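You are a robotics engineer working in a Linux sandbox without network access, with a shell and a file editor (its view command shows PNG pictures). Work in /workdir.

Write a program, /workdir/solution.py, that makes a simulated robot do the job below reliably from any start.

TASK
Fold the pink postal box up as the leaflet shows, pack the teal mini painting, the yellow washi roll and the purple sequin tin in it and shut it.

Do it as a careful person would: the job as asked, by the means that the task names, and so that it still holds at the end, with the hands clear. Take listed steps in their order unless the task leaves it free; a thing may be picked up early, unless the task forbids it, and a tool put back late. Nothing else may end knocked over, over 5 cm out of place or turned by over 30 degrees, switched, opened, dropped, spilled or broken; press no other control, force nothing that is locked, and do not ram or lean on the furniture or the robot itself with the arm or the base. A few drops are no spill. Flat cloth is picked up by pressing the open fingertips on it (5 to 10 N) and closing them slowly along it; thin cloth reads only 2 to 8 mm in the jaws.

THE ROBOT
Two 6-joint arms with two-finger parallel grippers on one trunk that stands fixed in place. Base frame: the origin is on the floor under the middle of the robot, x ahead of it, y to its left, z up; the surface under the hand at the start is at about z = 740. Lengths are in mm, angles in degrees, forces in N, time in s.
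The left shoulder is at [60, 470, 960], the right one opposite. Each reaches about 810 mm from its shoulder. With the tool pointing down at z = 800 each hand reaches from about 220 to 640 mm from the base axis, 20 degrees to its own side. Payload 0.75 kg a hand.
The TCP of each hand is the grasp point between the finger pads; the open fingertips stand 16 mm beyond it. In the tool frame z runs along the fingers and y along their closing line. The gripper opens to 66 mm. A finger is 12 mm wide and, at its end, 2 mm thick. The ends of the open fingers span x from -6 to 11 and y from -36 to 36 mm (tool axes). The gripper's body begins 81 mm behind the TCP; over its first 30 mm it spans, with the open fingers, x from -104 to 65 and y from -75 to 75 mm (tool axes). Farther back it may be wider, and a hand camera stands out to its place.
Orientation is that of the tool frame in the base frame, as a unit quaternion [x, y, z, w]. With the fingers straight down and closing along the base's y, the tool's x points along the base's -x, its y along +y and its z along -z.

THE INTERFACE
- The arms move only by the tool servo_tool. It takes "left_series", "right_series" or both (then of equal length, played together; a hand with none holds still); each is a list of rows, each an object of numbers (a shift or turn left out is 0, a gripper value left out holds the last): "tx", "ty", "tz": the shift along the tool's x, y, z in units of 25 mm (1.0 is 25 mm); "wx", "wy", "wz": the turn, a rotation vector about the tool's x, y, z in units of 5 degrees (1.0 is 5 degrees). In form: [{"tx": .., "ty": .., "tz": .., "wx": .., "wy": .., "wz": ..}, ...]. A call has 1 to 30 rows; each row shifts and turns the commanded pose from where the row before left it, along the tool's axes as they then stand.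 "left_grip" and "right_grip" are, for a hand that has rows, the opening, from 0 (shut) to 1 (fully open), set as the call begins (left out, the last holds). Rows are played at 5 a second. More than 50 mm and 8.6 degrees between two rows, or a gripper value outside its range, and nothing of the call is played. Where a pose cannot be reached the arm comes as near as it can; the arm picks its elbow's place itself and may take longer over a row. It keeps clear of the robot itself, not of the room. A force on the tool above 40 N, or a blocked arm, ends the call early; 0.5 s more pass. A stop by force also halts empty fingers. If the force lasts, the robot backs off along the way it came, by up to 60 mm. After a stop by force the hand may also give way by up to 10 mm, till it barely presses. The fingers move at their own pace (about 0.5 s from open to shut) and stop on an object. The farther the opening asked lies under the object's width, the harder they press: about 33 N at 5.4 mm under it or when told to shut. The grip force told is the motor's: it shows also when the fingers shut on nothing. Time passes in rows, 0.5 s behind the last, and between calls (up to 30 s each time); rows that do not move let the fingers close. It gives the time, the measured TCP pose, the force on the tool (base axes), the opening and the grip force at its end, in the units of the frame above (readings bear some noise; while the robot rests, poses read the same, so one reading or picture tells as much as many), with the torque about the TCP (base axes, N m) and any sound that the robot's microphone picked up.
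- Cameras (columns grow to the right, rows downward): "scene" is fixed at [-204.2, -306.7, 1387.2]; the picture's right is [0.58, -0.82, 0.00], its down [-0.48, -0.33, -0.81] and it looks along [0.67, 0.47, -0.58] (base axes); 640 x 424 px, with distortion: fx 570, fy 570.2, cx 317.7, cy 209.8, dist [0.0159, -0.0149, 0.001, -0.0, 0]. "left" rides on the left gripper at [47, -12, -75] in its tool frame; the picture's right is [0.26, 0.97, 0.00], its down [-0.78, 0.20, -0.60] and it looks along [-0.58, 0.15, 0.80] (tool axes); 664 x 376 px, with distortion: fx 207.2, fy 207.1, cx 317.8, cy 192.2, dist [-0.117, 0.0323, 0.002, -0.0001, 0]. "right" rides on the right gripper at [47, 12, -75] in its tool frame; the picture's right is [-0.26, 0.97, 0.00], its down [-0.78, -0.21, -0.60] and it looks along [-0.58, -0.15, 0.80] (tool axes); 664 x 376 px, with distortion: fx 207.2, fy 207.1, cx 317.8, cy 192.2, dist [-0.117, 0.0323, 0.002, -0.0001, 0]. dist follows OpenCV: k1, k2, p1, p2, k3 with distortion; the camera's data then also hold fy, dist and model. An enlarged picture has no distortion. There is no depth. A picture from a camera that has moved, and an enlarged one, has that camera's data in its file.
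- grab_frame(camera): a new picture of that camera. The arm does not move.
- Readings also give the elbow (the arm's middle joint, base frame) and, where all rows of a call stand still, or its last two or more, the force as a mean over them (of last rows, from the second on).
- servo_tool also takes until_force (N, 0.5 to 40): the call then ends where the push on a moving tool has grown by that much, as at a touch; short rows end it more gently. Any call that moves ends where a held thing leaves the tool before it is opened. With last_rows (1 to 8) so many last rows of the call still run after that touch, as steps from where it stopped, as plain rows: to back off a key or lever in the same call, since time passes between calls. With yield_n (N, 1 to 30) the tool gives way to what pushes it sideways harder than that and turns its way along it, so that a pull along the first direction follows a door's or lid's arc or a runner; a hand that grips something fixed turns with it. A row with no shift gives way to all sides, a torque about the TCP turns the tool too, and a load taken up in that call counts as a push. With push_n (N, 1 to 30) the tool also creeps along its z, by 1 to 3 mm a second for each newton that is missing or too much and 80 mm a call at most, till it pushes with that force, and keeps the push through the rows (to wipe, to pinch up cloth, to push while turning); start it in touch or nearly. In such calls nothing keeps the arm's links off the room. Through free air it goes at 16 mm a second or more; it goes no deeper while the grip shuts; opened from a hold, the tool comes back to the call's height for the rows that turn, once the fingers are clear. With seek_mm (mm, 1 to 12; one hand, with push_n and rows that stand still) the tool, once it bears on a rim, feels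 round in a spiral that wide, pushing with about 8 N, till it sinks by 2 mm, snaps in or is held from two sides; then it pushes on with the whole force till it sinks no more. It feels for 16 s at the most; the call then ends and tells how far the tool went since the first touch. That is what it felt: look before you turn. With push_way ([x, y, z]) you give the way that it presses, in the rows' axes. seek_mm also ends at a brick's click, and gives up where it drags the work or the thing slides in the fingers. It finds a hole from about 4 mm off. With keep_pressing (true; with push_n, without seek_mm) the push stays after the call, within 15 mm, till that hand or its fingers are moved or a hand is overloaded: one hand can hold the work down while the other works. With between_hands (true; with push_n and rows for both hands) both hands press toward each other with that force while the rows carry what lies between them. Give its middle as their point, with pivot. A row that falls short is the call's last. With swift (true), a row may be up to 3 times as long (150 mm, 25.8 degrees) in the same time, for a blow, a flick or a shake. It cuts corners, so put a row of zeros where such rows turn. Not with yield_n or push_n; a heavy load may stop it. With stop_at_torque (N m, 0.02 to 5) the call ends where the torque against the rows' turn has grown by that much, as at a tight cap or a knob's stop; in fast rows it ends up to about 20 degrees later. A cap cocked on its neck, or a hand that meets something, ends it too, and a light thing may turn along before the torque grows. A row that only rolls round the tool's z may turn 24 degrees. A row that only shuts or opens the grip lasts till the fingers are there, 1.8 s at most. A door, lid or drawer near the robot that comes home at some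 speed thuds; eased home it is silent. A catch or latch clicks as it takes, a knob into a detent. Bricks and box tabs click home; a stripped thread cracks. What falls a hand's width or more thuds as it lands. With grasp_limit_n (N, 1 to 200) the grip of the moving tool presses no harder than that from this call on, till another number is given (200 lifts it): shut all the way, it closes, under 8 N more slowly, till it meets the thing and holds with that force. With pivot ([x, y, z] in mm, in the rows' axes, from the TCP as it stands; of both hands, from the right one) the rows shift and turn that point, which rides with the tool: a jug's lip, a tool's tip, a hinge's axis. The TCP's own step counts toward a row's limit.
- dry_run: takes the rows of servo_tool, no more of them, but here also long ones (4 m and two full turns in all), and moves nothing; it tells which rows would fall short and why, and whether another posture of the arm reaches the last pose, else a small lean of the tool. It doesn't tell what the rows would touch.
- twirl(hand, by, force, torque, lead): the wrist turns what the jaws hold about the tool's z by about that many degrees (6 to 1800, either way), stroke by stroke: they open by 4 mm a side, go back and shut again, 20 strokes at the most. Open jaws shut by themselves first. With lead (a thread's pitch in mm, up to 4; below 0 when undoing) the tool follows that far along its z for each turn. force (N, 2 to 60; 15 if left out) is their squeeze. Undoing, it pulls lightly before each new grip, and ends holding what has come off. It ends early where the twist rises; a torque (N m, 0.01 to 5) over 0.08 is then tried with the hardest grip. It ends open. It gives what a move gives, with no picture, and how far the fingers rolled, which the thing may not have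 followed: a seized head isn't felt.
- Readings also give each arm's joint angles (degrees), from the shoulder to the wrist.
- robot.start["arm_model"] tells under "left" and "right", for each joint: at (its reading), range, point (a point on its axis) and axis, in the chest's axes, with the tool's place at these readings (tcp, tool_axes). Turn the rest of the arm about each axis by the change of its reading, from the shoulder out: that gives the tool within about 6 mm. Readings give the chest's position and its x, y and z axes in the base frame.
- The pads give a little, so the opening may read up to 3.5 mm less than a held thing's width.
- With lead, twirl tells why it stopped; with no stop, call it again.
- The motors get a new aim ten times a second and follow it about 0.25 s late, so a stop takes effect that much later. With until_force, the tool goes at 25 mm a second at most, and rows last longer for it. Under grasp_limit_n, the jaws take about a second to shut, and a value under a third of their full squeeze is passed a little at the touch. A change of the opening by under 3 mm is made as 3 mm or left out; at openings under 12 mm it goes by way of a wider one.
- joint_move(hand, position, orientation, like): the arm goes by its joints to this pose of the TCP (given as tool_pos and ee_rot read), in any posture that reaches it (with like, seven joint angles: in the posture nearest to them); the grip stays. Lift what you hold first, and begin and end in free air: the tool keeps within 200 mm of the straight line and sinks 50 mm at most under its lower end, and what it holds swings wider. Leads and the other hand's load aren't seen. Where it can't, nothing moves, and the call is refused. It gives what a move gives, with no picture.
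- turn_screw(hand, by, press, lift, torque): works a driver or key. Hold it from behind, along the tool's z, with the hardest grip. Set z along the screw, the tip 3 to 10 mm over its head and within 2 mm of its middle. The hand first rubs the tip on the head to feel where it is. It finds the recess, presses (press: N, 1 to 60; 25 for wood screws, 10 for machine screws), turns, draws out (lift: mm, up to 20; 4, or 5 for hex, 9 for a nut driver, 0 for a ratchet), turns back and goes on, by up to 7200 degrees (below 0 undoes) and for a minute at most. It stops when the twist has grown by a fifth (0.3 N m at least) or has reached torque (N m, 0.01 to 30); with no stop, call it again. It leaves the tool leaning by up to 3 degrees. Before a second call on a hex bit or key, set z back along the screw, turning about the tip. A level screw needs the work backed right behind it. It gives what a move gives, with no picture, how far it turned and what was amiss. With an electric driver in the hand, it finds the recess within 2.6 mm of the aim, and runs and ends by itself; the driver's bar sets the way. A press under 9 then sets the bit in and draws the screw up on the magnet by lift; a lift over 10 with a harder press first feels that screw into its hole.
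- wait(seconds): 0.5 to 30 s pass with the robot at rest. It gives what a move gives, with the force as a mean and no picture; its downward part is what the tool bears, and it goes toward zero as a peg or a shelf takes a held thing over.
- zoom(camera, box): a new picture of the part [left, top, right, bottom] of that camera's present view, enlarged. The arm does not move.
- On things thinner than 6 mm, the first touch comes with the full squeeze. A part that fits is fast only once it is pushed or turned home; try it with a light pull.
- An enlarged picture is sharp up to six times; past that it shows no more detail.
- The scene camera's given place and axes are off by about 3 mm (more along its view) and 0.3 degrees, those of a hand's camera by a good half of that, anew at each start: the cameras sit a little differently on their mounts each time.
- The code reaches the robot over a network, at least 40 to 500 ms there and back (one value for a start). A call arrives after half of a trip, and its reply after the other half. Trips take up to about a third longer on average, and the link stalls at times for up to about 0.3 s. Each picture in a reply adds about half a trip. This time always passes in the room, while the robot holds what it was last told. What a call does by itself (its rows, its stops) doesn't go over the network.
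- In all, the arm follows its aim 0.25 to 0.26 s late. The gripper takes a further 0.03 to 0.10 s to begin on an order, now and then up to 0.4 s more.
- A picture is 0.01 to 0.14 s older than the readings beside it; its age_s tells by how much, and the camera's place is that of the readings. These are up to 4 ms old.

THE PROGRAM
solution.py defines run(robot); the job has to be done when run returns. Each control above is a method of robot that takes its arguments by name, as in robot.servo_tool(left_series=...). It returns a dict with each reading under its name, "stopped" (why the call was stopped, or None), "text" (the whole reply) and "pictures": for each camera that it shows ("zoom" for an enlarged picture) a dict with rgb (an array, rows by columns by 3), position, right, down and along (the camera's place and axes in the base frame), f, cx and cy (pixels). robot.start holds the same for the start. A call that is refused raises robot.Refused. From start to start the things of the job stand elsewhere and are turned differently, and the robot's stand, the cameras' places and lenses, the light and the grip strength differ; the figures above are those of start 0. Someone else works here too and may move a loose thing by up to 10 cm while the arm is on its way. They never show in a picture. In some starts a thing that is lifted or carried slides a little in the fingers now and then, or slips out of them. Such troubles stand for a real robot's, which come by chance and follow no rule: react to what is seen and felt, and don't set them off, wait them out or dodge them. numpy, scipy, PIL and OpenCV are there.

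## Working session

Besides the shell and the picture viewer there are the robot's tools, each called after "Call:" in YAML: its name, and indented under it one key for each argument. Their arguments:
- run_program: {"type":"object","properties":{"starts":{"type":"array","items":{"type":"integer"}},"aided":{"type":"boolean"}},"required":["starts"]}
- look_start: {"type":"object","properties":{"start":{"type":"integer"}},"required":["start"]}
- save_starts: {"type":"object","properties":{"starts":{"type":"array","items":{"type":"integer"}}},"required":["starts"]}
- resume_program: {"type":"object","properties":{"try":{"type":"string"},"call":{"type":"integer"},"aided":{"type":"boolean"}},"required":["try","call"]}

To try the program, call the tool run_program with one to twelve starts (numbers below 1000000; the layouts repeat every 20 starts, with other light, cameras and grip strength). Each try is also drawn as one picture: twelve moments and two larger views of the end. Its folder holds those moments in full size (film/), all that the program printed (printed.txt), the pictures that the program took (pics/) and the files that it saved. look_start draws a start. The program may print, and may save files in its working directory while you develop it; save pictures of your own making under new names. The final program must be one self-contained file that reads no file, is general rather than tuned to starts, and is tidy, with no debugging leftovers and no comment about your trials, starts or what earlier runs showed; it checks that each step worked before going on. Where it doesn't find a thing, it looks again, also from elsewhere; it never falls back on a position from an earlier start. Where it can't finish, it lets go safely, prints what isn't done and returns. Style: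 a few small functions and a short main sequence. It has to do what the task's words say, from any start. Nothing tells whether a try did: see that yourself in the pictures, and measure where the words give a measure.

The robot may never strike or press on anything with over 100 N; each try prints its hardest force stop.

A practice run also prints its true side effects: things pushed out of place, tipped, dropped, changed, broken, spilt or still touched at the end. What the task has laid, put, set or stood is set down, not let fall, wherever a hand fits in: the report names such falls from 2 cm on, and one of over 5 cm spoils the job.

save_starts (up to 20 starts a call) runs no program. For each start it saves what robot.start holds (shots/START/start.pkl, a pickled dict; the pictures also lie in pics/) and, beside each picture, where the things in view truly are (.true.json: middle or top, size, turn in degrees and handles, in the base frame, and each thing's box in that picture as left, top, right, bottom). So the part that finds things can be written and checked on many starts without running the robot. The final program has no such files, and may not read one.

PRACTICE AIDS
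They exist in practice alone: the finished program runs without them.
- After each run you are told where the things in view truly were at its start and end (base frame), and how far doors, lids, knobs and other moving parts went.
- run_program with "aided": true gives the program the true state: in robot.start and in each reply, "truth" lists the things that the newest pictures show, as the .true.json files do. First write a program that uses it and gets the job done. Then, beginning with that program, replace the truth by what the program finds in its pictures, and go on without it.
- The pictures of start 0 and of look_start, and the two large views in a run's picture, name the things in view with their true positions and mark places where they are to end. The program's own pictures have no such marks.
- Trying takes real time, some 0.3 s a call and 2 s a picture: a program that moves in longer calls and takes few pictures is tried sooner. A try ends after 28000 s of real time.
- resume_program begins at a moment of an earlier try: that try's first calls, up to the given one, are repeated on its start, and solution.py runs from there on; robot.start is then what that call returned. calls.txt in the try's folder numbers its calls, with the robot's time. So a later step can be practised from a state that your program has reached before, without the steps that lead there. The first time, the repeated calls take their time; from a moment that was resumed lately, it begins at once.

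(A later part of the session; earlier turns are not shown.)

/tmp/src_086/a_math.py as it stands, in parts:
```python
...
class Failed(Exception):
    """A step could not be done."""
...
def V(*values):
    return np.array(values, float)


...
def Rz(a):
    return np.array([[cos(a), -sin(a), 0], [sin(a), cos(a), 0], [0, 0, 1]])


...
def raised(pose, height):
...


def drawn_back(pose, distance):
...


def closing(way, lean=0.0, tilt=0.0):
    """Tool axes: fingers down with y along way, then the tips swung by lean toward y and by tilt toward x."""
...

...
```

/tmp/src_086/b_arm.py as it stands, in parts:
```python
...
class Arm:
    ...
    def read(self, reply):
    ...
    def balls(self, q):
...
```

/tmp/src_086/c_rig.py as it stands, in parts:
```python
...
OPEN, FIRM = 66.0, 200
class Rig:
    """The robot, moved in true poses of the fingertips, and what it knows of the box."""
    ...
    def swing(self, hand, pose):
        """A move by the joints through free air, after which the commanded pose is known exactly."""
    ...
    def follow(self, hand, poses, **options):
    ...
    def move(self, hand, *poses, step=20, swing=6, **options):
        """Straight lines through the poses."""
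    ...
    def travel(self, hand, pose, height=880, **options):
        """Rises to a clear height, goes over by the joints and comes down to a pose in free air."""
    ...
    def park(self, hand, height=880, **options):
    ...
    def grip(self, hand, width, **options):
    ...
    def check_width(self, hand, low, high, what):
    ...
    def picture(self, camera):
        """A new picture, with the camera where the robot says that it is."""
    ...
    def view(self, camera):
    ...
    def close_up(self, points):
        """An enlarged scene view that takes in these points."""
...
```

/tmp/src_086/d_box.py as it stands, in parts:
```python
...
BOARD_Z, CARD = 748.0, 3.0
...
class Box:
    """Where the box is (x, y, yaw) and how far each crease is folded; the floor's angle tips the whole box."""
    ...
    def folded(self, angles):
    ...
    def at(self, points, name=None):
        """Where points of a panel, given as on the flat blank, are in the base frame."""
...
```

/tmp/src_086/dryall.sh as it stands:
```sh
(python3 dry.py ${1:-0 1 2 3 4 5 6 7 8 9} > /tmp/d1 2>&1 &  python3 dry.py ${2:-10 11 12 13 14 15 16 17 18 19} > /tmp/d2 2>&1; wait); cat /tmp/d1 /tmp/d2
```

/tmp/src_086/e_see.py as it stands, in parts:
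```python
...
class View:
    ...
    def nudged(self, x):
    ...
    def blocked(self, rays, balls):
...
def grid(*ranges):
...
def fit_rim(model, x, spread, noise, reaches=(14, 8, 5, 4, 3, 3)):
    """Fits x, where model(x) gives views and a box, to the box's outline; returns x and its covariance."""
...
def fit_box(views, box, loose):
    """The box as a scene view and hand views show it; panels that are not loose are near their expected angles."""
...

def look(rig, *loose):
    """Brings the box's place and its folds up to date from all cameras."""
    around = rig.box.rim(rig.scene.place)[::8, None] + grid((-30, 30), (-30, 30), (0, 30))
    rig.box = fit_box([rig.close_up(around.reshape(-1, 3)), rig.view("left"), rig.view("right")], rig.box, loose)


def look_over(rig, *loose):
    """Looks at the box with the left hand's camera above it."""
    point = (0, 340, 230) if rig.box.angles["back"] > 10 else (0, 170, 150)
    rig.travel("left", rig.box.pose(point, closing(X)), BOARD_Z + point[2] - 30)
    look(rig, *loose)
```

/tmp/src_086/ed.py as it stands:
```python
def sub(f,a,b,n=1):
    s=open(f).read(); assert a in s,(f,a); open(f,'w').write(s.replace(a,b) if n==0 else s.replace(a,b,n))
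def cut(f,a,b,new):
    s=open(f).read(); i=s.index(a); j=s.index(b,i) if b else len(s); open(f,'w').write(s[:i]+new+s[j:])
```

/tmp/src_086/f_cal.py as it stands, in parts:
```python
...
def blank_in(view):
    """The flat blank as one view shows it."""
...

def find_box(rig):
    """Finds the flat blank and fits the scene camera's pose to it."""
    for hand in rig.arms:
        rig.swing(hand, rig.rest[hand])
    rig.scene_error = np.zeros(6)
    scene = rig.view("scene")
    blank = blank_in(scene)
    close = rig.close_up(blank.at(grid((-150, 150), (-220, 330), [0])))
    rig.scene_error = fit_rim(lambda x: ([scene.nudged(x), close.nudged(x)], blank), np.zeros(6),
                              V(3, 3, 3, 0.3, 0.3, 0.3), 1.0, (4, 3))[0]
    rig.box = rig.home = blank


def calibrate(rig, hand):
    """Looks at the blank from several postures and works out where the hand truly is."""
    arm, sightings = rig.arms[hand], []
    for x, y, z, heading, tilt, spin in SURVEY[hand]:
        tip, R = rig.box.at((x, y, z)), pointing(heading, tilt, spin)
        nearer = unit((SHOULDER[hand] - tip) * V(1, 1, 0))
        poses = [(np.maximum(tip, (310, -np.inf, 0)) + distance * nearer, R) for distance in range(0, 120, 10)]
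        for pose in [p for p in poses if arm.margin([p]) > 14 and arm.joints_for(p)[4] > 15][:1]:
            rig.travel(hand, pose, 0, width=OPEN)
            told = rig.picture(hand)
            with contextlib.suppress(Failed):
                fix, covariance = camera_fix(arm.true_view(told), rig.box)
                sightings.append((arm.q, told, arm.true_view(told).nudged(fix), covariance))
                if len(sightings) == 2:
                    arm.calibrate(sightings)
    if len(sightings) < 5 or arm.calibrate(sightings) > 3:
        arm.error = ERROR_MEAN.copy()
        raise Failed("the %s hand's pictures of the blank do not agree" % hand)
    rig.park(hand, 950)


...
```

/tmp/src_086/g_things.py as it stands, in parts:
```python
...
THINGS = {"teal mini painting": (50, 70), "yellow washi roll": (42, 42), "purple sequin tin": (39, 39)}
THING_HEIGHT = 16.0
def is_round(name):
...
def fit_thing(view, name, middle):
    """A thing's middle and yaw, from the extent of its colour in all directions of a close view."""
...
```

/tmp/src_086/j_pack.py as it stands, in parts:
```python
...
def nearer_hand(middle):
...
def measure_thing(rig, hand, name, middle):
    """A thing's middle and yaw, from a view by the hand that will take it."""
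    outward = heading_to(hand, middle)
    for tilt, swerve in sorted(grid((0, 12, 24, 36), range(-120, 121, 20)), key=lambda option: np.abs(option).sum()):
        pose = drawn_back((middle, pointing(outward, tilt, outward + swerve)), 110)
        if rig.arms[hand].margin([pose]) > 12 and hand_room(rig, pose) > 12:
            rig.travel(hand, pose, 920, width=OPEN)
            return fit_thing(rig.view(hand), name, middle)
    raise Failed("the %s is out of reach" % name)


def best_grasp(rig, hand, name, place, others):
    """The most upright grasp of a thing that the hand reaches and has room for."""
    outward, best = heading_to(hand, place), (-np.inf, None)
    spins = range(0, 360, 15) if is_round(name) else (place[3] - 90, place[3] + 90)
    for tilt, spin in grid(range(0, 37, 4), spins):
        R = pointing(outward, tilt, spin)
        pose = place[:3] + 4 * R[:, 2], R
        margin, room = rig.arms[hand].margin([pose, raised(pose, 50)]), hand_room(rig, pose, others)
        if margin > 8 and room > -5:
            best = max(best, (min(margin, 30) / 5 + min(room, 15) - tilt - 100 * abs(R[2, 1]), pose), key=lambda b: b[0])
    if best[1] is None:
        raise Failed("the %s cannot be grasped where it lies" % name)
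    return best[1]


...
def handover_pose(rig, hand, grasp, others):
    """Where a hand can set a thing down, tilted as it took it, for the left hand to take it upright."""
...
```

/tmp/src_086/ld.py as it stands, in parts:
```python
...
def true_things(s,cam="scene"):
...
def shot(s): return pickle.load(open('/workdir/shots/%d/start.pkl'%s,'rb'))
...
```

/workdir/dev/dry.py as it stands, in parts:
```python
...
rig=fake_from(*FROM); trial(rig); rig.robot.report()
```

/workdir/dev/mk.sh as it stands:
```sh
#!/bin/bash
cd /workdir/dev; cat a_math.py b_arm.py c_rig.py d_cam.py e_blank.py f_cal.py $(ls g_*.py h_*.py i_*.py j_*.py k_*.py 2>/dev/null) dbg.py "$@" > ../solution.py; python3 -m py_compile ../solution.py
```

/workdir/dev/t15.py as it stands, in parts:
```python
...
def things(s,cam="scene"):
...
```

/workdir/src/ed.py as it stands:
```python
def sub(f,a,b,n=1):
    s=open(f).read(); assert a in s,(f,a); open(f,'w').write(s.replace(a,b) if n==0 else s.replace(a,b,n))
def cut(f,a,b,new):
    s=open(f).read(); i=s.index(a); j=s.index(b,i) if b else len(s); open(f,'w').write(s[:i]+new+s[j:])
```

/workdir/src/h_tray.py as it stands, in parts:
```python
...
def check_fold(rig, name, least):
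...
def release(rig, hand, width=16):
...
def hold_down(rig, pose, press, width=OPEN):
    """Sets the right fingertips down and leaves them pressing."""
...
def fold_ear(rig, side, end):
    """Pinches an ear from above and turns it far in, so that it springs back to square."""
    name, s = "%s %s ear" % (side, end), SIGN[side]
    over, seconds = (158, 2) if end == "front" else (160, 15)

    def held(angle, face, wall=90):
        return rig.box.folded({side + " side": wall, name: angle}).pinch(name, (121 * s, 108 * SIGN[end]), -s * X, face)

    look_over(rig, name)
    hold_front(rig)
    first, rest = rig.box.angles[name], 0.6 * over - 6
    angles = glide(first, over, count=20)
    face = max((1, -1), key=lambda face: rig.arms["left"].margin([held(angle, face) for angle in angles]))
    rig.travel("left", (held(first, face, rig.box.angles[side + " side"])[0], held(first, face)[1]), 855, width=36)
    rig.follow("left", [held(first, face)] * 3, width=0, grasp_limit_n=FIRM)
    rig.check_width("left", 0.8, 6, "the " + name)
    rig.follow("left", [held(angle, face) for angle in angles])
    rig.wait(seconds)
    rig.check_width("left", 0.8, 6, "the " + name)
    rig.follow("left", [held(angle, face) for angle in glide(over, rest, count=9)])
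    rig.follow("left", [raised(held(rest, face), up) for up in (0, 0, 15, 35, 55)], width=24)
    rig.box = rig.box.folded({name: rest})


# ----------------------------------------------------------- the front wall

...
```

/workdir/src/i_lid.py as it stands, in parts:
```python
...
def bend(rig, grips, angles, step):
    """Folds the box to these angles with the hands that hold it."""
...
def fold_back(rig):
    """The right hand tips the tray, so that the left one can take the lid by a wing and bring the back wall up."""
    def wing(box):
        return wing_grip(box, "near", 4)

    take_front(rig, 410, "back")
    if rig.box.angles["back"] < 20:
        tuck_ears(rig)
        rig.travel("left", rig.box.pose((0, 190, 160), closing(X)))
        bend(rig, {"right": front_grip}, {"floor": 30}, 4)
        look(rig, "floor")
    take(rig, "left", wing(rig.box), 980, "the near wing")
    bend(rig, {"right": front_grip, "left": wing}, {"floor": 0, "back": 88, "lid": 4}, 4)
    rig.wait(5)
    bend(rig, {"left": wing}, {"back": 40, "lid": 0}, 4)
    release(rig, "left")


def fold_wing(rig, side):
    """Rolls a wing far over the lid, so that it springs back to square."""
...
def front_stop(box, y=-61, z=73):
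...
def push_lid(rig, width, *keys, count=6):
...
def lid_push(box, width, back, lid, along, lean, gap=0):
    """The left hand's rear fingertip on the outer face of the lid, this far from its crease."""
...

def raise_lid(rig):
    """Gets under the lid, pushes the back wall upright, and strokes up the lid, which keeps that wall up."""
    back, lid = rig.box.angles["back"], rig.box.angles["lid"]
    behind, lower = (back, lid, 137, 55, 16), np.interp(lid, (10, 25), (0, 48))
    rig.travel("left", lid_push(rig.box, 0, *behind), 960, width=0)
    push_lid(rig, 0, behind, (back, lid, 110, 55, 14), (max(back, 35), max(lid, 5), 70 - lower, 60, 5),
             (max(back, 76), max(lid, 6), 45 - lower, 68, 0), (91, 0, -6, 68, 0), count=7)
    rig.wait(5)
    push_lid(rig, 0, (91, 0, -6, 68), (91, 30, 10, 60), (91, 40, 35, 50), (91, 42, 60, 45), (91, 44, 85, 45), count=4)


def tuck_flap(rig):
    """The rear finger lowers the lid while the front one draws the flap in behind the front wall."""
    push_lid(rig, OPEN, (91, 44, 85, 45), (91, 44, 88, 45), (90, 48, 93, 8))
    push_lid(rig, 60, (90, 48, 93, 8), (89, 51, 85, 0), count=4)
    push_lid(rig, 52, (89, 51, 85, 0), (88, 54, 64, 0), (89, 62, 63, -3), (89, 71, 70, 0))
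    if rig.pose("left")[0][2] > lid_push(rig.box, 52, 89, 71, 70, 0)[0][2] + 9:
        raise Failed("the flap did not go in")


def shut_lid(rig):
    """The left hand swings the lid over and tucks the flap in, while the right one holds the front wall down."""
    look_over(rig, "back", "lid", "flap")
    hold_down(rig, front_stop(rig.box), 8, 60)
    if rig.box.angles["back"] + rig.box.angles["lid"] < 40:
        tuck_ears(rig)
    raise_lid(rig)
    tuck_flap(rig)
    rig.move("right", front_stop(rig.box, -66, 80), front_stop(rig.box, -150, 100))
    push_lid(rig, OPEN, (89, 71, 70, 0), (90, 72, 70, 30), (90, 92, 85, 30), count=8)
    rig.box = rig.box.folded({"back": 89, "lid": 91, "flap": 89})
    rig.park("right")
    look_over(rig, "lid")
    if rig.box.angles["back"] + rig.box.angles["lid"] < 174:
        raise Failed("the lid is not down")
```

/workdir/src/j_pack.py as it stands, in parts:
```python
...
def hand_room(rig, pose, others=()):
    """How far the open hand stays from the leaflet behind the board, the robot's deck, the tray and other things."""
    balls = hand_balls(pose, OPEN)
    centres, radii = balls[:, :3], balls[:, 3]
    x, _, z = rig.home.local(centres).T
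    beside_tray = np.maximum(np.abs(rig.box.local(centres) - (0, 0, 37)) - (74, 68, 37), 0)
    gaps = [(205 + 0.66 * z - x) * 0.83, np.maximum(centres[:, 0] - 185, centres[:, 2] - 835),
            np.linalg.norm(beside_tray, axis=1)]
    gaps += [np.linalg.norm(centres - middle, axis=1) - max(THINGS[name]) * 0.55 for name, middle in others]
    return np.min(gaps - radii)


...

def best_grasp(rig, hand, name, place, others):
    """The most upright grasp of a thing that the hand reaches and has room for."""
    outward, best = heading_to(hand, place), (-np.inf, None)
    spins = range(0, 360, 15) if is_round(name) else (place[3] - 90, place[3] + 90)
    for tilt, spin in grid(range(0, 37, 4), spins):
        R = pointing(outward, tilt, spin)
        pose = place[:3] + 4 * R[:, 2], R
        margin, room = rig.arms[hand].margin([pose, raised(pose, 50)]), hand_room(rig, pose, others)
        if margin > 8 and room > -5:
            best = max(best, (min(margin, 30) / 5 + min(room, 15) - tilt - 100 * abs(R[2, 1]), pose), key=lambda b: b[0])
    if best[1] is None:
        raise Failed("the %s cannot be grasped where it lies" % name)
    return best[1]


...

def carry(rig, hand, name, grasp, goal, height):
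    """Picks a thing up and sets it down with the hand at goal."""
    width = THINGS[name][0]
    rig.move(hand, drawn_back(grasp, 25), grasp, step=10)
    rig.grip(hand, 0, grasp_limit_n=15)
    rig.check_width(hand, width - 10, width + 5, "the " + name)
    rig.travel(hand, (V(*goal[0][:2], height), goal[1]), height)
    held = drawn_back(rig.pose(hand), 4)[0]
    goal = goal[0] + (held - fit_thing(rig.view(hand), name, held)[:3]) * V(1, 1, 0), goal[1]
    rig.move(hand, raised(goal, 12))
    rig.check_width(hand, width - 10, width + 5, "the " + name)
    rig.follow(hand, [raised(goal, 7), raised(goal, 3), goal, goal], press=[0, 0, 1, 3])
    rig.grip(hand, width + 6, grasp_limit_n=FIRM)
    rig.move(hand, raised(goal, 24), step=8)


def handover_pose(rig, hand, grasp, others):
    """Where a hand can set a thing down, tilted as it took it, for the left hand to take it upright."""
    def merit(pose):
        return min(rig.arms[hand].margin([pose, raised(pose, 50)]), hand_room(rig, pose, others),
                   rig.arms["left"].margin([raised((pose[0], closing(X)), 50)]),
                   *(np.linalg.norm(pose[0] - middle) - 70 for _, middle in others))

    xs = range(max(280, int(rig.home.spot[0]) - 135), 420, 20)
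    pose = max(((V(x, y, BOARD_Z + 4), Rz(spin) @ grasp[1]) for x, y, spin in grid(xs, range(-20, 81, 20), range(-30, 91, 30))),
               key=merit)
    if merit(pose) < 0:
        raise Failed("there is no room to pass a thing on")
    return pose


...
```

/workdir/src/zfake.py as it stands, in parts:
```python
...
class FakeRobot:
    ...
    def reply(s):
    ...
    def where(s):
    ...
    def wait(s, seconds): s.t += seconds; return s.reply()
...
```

```bash
cd /workdir/src && python3 - <<'E'
exec(open('ed.py').read())
cut('e_see.py','def look(rig','def look_over','''def look(rig, *loose):
    """Brings the box's place and its folds up to date from all cameras; the left arm makes way for the scene camera."""
    views, rim, arm = [rig.view("left"), rig.view("right")], rig.box.rim(rig.scene.place), rig.arms["left"]
    if rig.scene.blocked(rim - rig.scene.place, arm.balls(arm.q)).mean() > 0.2:
        rig.park("left")
    around = rim[::8, None] + grid((-30, 30), (-30, 30), (0, 30))
    rig.box = fit_box([rig.close_up(around.reshape(-1, 3)), *views], rig.box, loose)


''')
sub('e_see.py','BOARD_Z + point[2] - 30)','BOARD_Z + point[2] - 30, width=OPEN)')
cut('i_lid.py','def raise_lid','def tuck_flap','''def raise_lid(rig):
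    """Gets under the lid, pushes the back wall upright, and strokes up the lid, which keeps that wall up."""
    back, lid = rig.box.angles["back"], rig.box.angles["lid"]
    behind, low = (back, lid, 137, 55, 16), np.interp(lid, (10, 25), (42, 28))
    upright = 91, max(lid, 4), low, 68, 0
    rig.travel("left", lid_push(rig.box, 0, *behind), 960, width=0)
    push_lid(rig, 0, behind, (back, lid, 110, 55, 14), (max(back, 35), max(lid, 5), low + 28, 60, 5),
             (max(back, 76), max(lid, 6), low, 68, 0), upright, count=7)
    rig.wait(5)
    push_lid(rig, 0, upright, (91, max(lid, 16), 52, 60, 0), (91, max(lid, 32), 68, 50, 0), (91, 44, 85, 45, 0), count=5)


''')
sub('i_lid.py','hold_down(rig, front_stop(rig.box), 8, 60)','hold_down(rig, front_stop(rig.box), 12, 60)')
sub('j_pack.py','''    """How far the open hand stays from the leaflet behind the board, the robot's deck, the tray and other things."""''',
 '''    """How far the open hand stays from the board, the leaflet behind it, the robot's deck, the tray and other things."""''')
sub('j_pack.py','''    gaps = [(205 + 0.66 * z - x) * 0.83, np.maximum(centres[:, 0] - 185, centres[:, 2] - 835),
            np.linalg.norm(beside_tray, axis=1)]''','''    gaps = [np.where(radii > 30, z, np.inf), (205 + 0.66 * z - x) * 0.83,
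            np.maximum(centres[:, 0] - 185, centres[:, 2] - 835), np.linalg.norm(beside_tray, axis=1)]''')
sub('j_pack.py','def best_grasp','''def tip_height(R):
    """How far above a thing's base the fingertips take it, so that their corners stay off the board."""
    return max(4, 1 - 11 * R[2, 0], 1 + 6 * R[2, 0])


def best_grasp''')
sub('j_pack.py','range(0, 37, 4), spins','range(0, 53, 4), spins')
sub('j_pack.py','pose = place[:3] + 4 * R[:, 2], R','pose = V(*place[:2] + 4 * R[:2, 2], place[2] - THING_HEIGHT / 2 + tip_height(R)), R')
sub('j_pack.py','''    xs = range(max(280, int(rig.home.spot[0]) - 135), 420, 20)
    pose = max(((V(x, y, BOARD_Z + 4), Rz(spin) @ grasp[1]) for x, y, spin in grid(xs, range(-20, 81, 20), range(-30, 91, 30))),
               key=merit)''','''    xs, z = range(max(280, int(rig.home.spot[0]) - 135), 470, 20), BOARD_Z + tip_height(grasp[1])
    pose = max(((V(x, y, z), Rz(spin) @ grasp[1]) for x, y, spin in grid(xs, range(-20, 81, 20), range(-30, 91, 30))), key=merit)''')
E
cat > t3.py <<'E'
exec(open('ld.py').read())
exec(open('zfake.py').read())
robot=FakeRobot(); robot.start["pictures"]=shot(2)["pictures"]; rig=Rig(robot)
for home in ((464,196,0),(456,88,0),(350,184,0)):
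  rig.home=Box(home); rig.box=Box((np.clip(home[0],360,400),min(home[1]+100,220),0)); print(home)
  for name in ("yellow washi roll","teal mini painting"):
   for dx in (-150,60,130):
    out=[]
    for y in np.arange(home[1]-390,rig.box.spot[1]-100,70):
      for yaw in ((0,) if is_round(name) else (0,90)):
        p=V(home[0]+dx,y,756,yaw); h=nearer_hand(p[:3])
        try:
            g=best_grasp(rig,h,name,p,[]); t="%s%.0f/%.0f"%(h[0],np.degrees(np.arccos(-g[1][2,2])),np.degrees(np.arcsin(g[1][2,1]))); o=handover_pose(rig,h,g,[]); t+=">%d,%d"%tuple(o[0][:2])
        except Failed as e: t="X"+str(e)[:8]
        out.append("%d:%s"%(y,t))
    print(name[:4],home[0]+dx,*out)
E
python3 t3.py
```

```text
(464, 196, 0)
yell 314 -194:r0/0>329,-20 -124:r0/0>329,-20 -54:r0/0>329,-20 16:l0/0>329,60 86:l0/0>329,60
yell 524 -194:r0/0>329,-20 -124:r0/0>329,-20 -54:r12/-1>329,20 16:l20/0>329,60 86:l8/-1>329,40
yell 594 -194:r8/-0>329,0 -124:r16/1>329,20 -54:r32/-4>329,40 16:l44/3>329,0 86:l24/-2>329,40
teal 314 -194:r0/0>329,-20 -194:r0/0>329,-20 -124:r0/0>329,-20 -124:r0/0>329,-20 -54:r0/0>329,-20 -54:r0/0>329,-20 16:l0/0>329,60 16:l0/0>329,60 86:l0/0>329,60 86:l0/0>329,60
teal 524 -194:r0/0>329,-20 -194:r0/0>329,-20 -124:r0/0>329,-20 -124:r0/0>329,-20 -54:r12/9>329,20 -54:r12/8>329,20 16:l20/14>329,60 16:l20/-14>329,60 86:l8/6>329,60 86:l8/5>329,60
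teal 594 -194:r8/7>329,0 -194:r8/4>329,0 -124:r16/13>329,20 -124:r16/9>329,20 -54:r32/-25>329,40 -54:r32/19>329,40 16:l44/32>369,0 16:l44/-27>409,40 86:l24/19>349,60 86:l24/-14>329,60
(456, 88, 0)
yell 306 -302:r0/0>321,-20 -232:r0/0>321,-20 -162:r0/0>321,-20 -92:r0/0>321,-20 -22:l0/0>321,40 48:l0/0>321,40
yell 516 -302:r0/0>321,-20 -232:r0/0>321,-20 -162:r0/0>321,-20 -92:r4/-0>321,0 -22:r20/-0>321,20 48:l12/-3>321,80
yell 586 -302:r0/0>321,-20 -232:r0/0>321,-20 -162:r8/0>321,0 -92:r20/2>321,20 -22:r36/-3>321,40 48:l32/3>341,40
teal 306 -302:r0/0>321,-20 -302:r0/0>321,-20 -232:r0/0>321,-20 -232:r0/0>321,-20 -162:r0/0>321,-20 -162:r0/0>321,-20 -92:r0/0>321,-20 -92:r0/0>321,-20 -22:l0/0>321,40 -22:l0/0>321,40 48:l0/0>321,40 48:l0/0>321,40
teal 516 -302:r0/0>321,-20 -302:r0/0>321,-20 -232:r0/0>321,-20 -232:r0/0>321,-20 -162:r0/0>321,-20 -162:r0/0>321,-20 -92:r4/3>321,0 -92:r4/3>321,0 -22:r20/-14>321,20 -22:r20/14>321,20 48:l12/-9>361,20 48:l12/8>321,40
teal 586 -302:r0/0>321,-20 -302:r0/0>321,-20 -232:r0/0>321,-20 -232:r0/0>321,-20 -162:r8/7>321,0 -162:r8/4>321,0 -92:r20/16>321,20 -92:r20/12>321,20 -22:r36/-27>341,40 -22:r36/22>321,40 48:l32/24>341,20 48:l32/-19>341,40
(350, 184, 0)
yell 200 -206:Xthe yell -136:Xthe yell -66:Xthe yell 4:Xthe yell 74:Xthe yell
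yell 410 -206:r0/0>280,-20 -136:r0/0>280,-20 -66:r0/0>280,-20 4:l4/0>300,40 74:l0/0>300,60
yell 480 -206:r0/0>280,-20 -136:r0/0>280,-20 -66:r4/-0>300,0 4:l16/-1>320,20 74:l0/0>300,40
teal 200 -206:Xthe teal -206:Xthe teal -136:Xthe teal -136:Xthe teal -66:Xthe teal -66:Xthe teal 4:Xthe teal 4:Xthe teal 74:Xthe teal 74:Xthe teal
teal 410 -206:r0/0>280,-20 -206:r0/0>280,-20 -136:r0/0>280,-20 -136:r0/0>280,-20 -66:r0/0>280,-20 -66:r0/0>280,-20 4:l4/2>300,40 4:l4/3>320,60 74:l0/0>300,40 74:l0/0>300,40
teal 480 -206:r0/0>280,-20 -206:r0/0>280,-20 -136:r0/0>280,-20 -136:r0/0>280,-20 -66:r4/3>280,0 -66:r4/3>280,0 4:l16/11>340,40 4:l16/12>340,60 74:l0/0>300,60 74:l0/0>300,40
```

```bash
cd /workdir/src && python3 - <<'E'
exec(open('ed.py').read())
sub('j_pack.py','range(0, 53, 4), spins','range(-32, 53, 4), spins')
sub('j_pack.py','min(room, 15) - tilt -','min(room, 15) - abs(tilt) -')
sub('j_pack.py','grid((0, 12, 24, 36), range','grid(range(-24, 37, 12), range')
E
sed -i 's/for home in ((464,196,0),(456,88,0),(350,184,0))/for home in ((350,184,0),)/; s/(-150,60,130)/(-150,-130,-110,-90)/' t3.py; python3 t3.py; python3 - <<'E'
exec(open('/workdir/src/ld.py').read())
P=[]
for s in range(40):
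    T=true_things(s); b=V(*T["pink postal box"]["centre"])
    P+=[(*T[n]["centre"][:2],*(V(*T[n]["centre"])-b)[:2]) for n in THINGS if n in T]
P=np.array(P); print(P.min(0),P.max(0)); print(np.sort(P[:,0])[:12])
E
```

```text
(350, 184, 0)
yell 200 -206:r24/21>380,0 -136:Xthe yell -66:Xthe yell 4:Xthe yell 74:Xthe yell
yell 220 -206:r0/0>300,-20 -136:r0/0>300,-20 -66:l0/0>300,60 4:l0/0>300,60 74:l0/0>300,60
yell 240 -206:r0/0>300,-20 -136:r0/0>300,-20 -66:r0/0>300,-20 4:l0/0>300,60 74:l0/0>300,60
yell 260 -206:r0/0>300,-20 -136:r0/0>300,-20 -66:r0/0>300,-20 4:l0/0>300,60 74:l0/0>320,60
teal 200 -206:Xthe teal -206:r24/21>380,0 -136:Xthe teal -136:Xthe teal -66:Xthe teal -66:Xthe teal 4:Xthe teal 4:Xthe teal 74:Xthe teal 74:Xthe teal
teal 220 -206:Xthe teal -206:r0/0>300,-20 -136:Xthe teal -136:r0/0>300,-20 -66:Xthe teal -66:l0/0>300,60 4:Xthe teal 4:l0/0>300,60 74:Xthe teal 74:l0/0>300,60
teal 240 -206:r32/17>380,-20 -206:r0/0>300,-20 -136:Xthe teal -136:r0/0>300,-20 -66:Xthe teal -66:r0/0>300,-20 4:Xthe teal 4:l0/0>300,60 74:Xthe teal 74:l0/0>300,60
teal 260 -206:r8/-5>300,-20 -206:r0/0>300,-20 -136:r12/6>280,-20 -136:r0/0>300,-20 -66:r12/5>280,-20 -66:r0/0>300,-20 4:l12/-5>280,80 4:l0/0>300,60 74:l12/-5>280,80 74:l0/0>300,60
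[ 274. -330. -112. -429.] [ 607.  103.  163. -175.]
[274. 274. 304. 304. 309. 309. 309. 309. 310. 310. 310. 310.]
```

```bash
cd /workdir/src && python3 - <<'E'
exec(open('ed.py').read())
cut('f_cal.py','def find_box','def calibrate','''def spot_blank(rig):
    """The blank as the scene camera shows it; failing that, the left hand looks where to enlarge that picture."""
    with contextlib.suppress(Failed):
        return blank_in(rig.view("scene"))
    for y in (250, 100, 400):
        rig.swing("left", (V(330, y, 1080), closing(Y)))
        view = rig.view("left")
        rig.swing("left", rig.rest["left"])
        with contextlib.suppress(Failed):
            return blank_in(rig.close_up(blank_in(view).at(grid((-200, 200), (-270, 380), [0]))))
    raise Failed("the flat box was not found")


def find_box(rig):
    """Finds the flat blank and fits the scene camera's pose to it."""
    for hand in rig.arms:
        rig.swing(hand, rig.rest[hand])
    rig.scene_error = np.zeros(6)
    blank = spot_blank(rig)
    views = rig.view("scene"), rig.close_up(blank.at(grid((-150, 150), (-220, 330), [0])))
    rig.scene_error = fit_rim(lambda x: ([view.nudged(x) for view in views], blank), np.zeros(6),
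                              V(3, 3, 3, 0.3, 0.3, 0.3), 1.0, (4, 3))[0]
    rig.box = rig.home = blank


''')
sub('h_tray.py','''    rig.box = rig.box.folded({name: rest})
''','''    rig.box = rig.box.folded({name: rest})
    look_over(rig, name)
    check_fold(rig, name, 60)
''')
sub('i_lid.py','''    bend(rig, {"left": wing}, {"back": 40, "lid": 0}, 4)
    release(rig, "left")
''','''    bend(rig, {"left": wing}, {"back": 40, "lid": 0}, 4)
    release(rig, "left")
    look_over(rig, "back", "lid")
    check_fold(rig, "back", 20)
''')
cut('j_pack.py','def carry','def handover_pose','''def set_down(rig, hand, name, goal):
    width = THINGS[name][0]
    rig.move(hand, raised(goal, 12))
    rig.check_width(hand, width - 10, width + 5, "the " + name)
    rig.follow(hand, [raised(goal, 7), raised(goal, 3), goal, goal], press=[0, 0, 1, 3])
    rig.grip(hand, width + 6, grasp_limit_n=FIRM)
    rig.move(hand, raised(goal, 24), step=8)


def carry(rig, hand, name, grasp, goal, height):
    """Picks a thing up and sets it down with the hand at goal, or where it was if that fails."""
    width = THINGS[name][0]
    rig.move(hand, drawn_back(grasp, 25), grasp, step=10)
    rig.grip(hand, 0, grasp_limit_n=15)
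    rig.check_width(hand, width - 10, width + 5, "the " + name)
    try:
        rig.travel(hand, (V(*goal[0][:2], height), goal[1]), height)
        held = drawn_back(rig.pose(hand), 4)[0]
        with contextlib.suppress(Failed):
            goal = goal[0] + (held - fit_thing(rig.view(hand), name, held)[:3]) * V(1, 1, 0), goal[1]
        set_down(rig, hand, name, goal)
    except Failed:
        if rig.reply[hand + "_grip_force"] > 5 and rig.arms[hand].width > width - 10:
            rig.travel(hand, raised(grasp, 20), height)
            set_down(rig, hand, name, grasp)
        raise


''')
E
bash dryall.sh "2 4 13" "17 19 7"; ./mk.sh 'TRIES=3'
```

```text
2 [464. 196.   0.] rest [ 150.  300. 1080.] [ 270. -400. 1080.] ears [426. 235.] roll [395.  65.] Rt t12/-11>329,0 Lt t0/0>378,224 Ly t36/2>349,20 Ly t0/0>390,249 Rp t0/0>329,-20 Lp t0/0>438,223
     lift_side:58 left pitch -6; lift_side:61 left pitch -5; lift_side:62 left pitch -6; lift_front:214 right pitch -5 | t 1009
4 [457. 131.   0.] rest [ 270.  490. 1080.] [ 160. -260. 1060.] ears [419. 235.] roll [395.  65.] Rt t0/0>322,-20 Lt t0/0>378,224 Ry t16/2>322,20 Ly t0/0>390,249 Rp t0/0>322,-20 Lp t0/0>438,223
     lift_side:58 left pitch -6; lift_side:61 left pitch -4; lift_side:62 left pitch -6; lift_front:214 right pitch -6 | t 988
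13 [404. 235.   1.] rest [ 270.  490. 1080.] [ 310. -600. 1000.] ears [400. 235.] roll [395. 100.] Rt t0/0>280,-20 Lt t0/0>378,224 Ly t8/0>300,40 Ly t0/0>390,249 Rp t0/0>280,-20 Lp t0/0>438,223
     lift_side:58 left pitch -4; lift_side:61 left pitch -3; lift_side:62 left pitch -5; lift_front:214 right pitch -6; lift_front:216 right pitch -1 | t 999
17 [350. 184.   0.] rest [ 270.  490. 1080.] [ 160. -260. 1060.] ears [392. 235.] roll [395.  65.] Rt t0/0>320,0 Lt t0/0>338,224 Ry t0/0>300,0 Ly t0/0>350,249 Rp t0/0>280,-20 Lp t0/0>398,223
     lift_front:214 right pitch -6; lift_front:216 right pitch -1 | t 1001
19 [370. 293.   0.] rest [ 270.  490. 1080.] [ 270. -400. 1080.] ears [392. 235.] roll [370.  75.] Rt t4/-4>320,0 Lt t0/0>348,224 Ly t16/0>320,20 Ly t0/0>360,249 Lp t0/0>408,223
     lift_side:58 left pitch -11; lift_side:61 left pitch -1; lift_side:62 left pitch -6; look_over:173 left pitch -8; raise_side:93 left pitch -1; lift_front:214 right pitch -6; lift_front:216 right pitch -1 | t 971
7 [407. 137.  -1.] rest [ 150.  300. 1080.] [ 270. -400. 1080.] ears [400. 235.] roll [395.  65.] Rt t0/0>280,-20 Lt t0/0>378,224 Ry t0/0>280,-20 Ly t0/0>390,249 Rp t0/0>280,-20 Lp t0/0>438,223
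     lift_side:58 left pitch -4; lift_side:61 left pitch -3; lift_side:62 left pitch -5; lift_front:214 right pitch -6; lift_front:216 right pitch -1 | t 991
```

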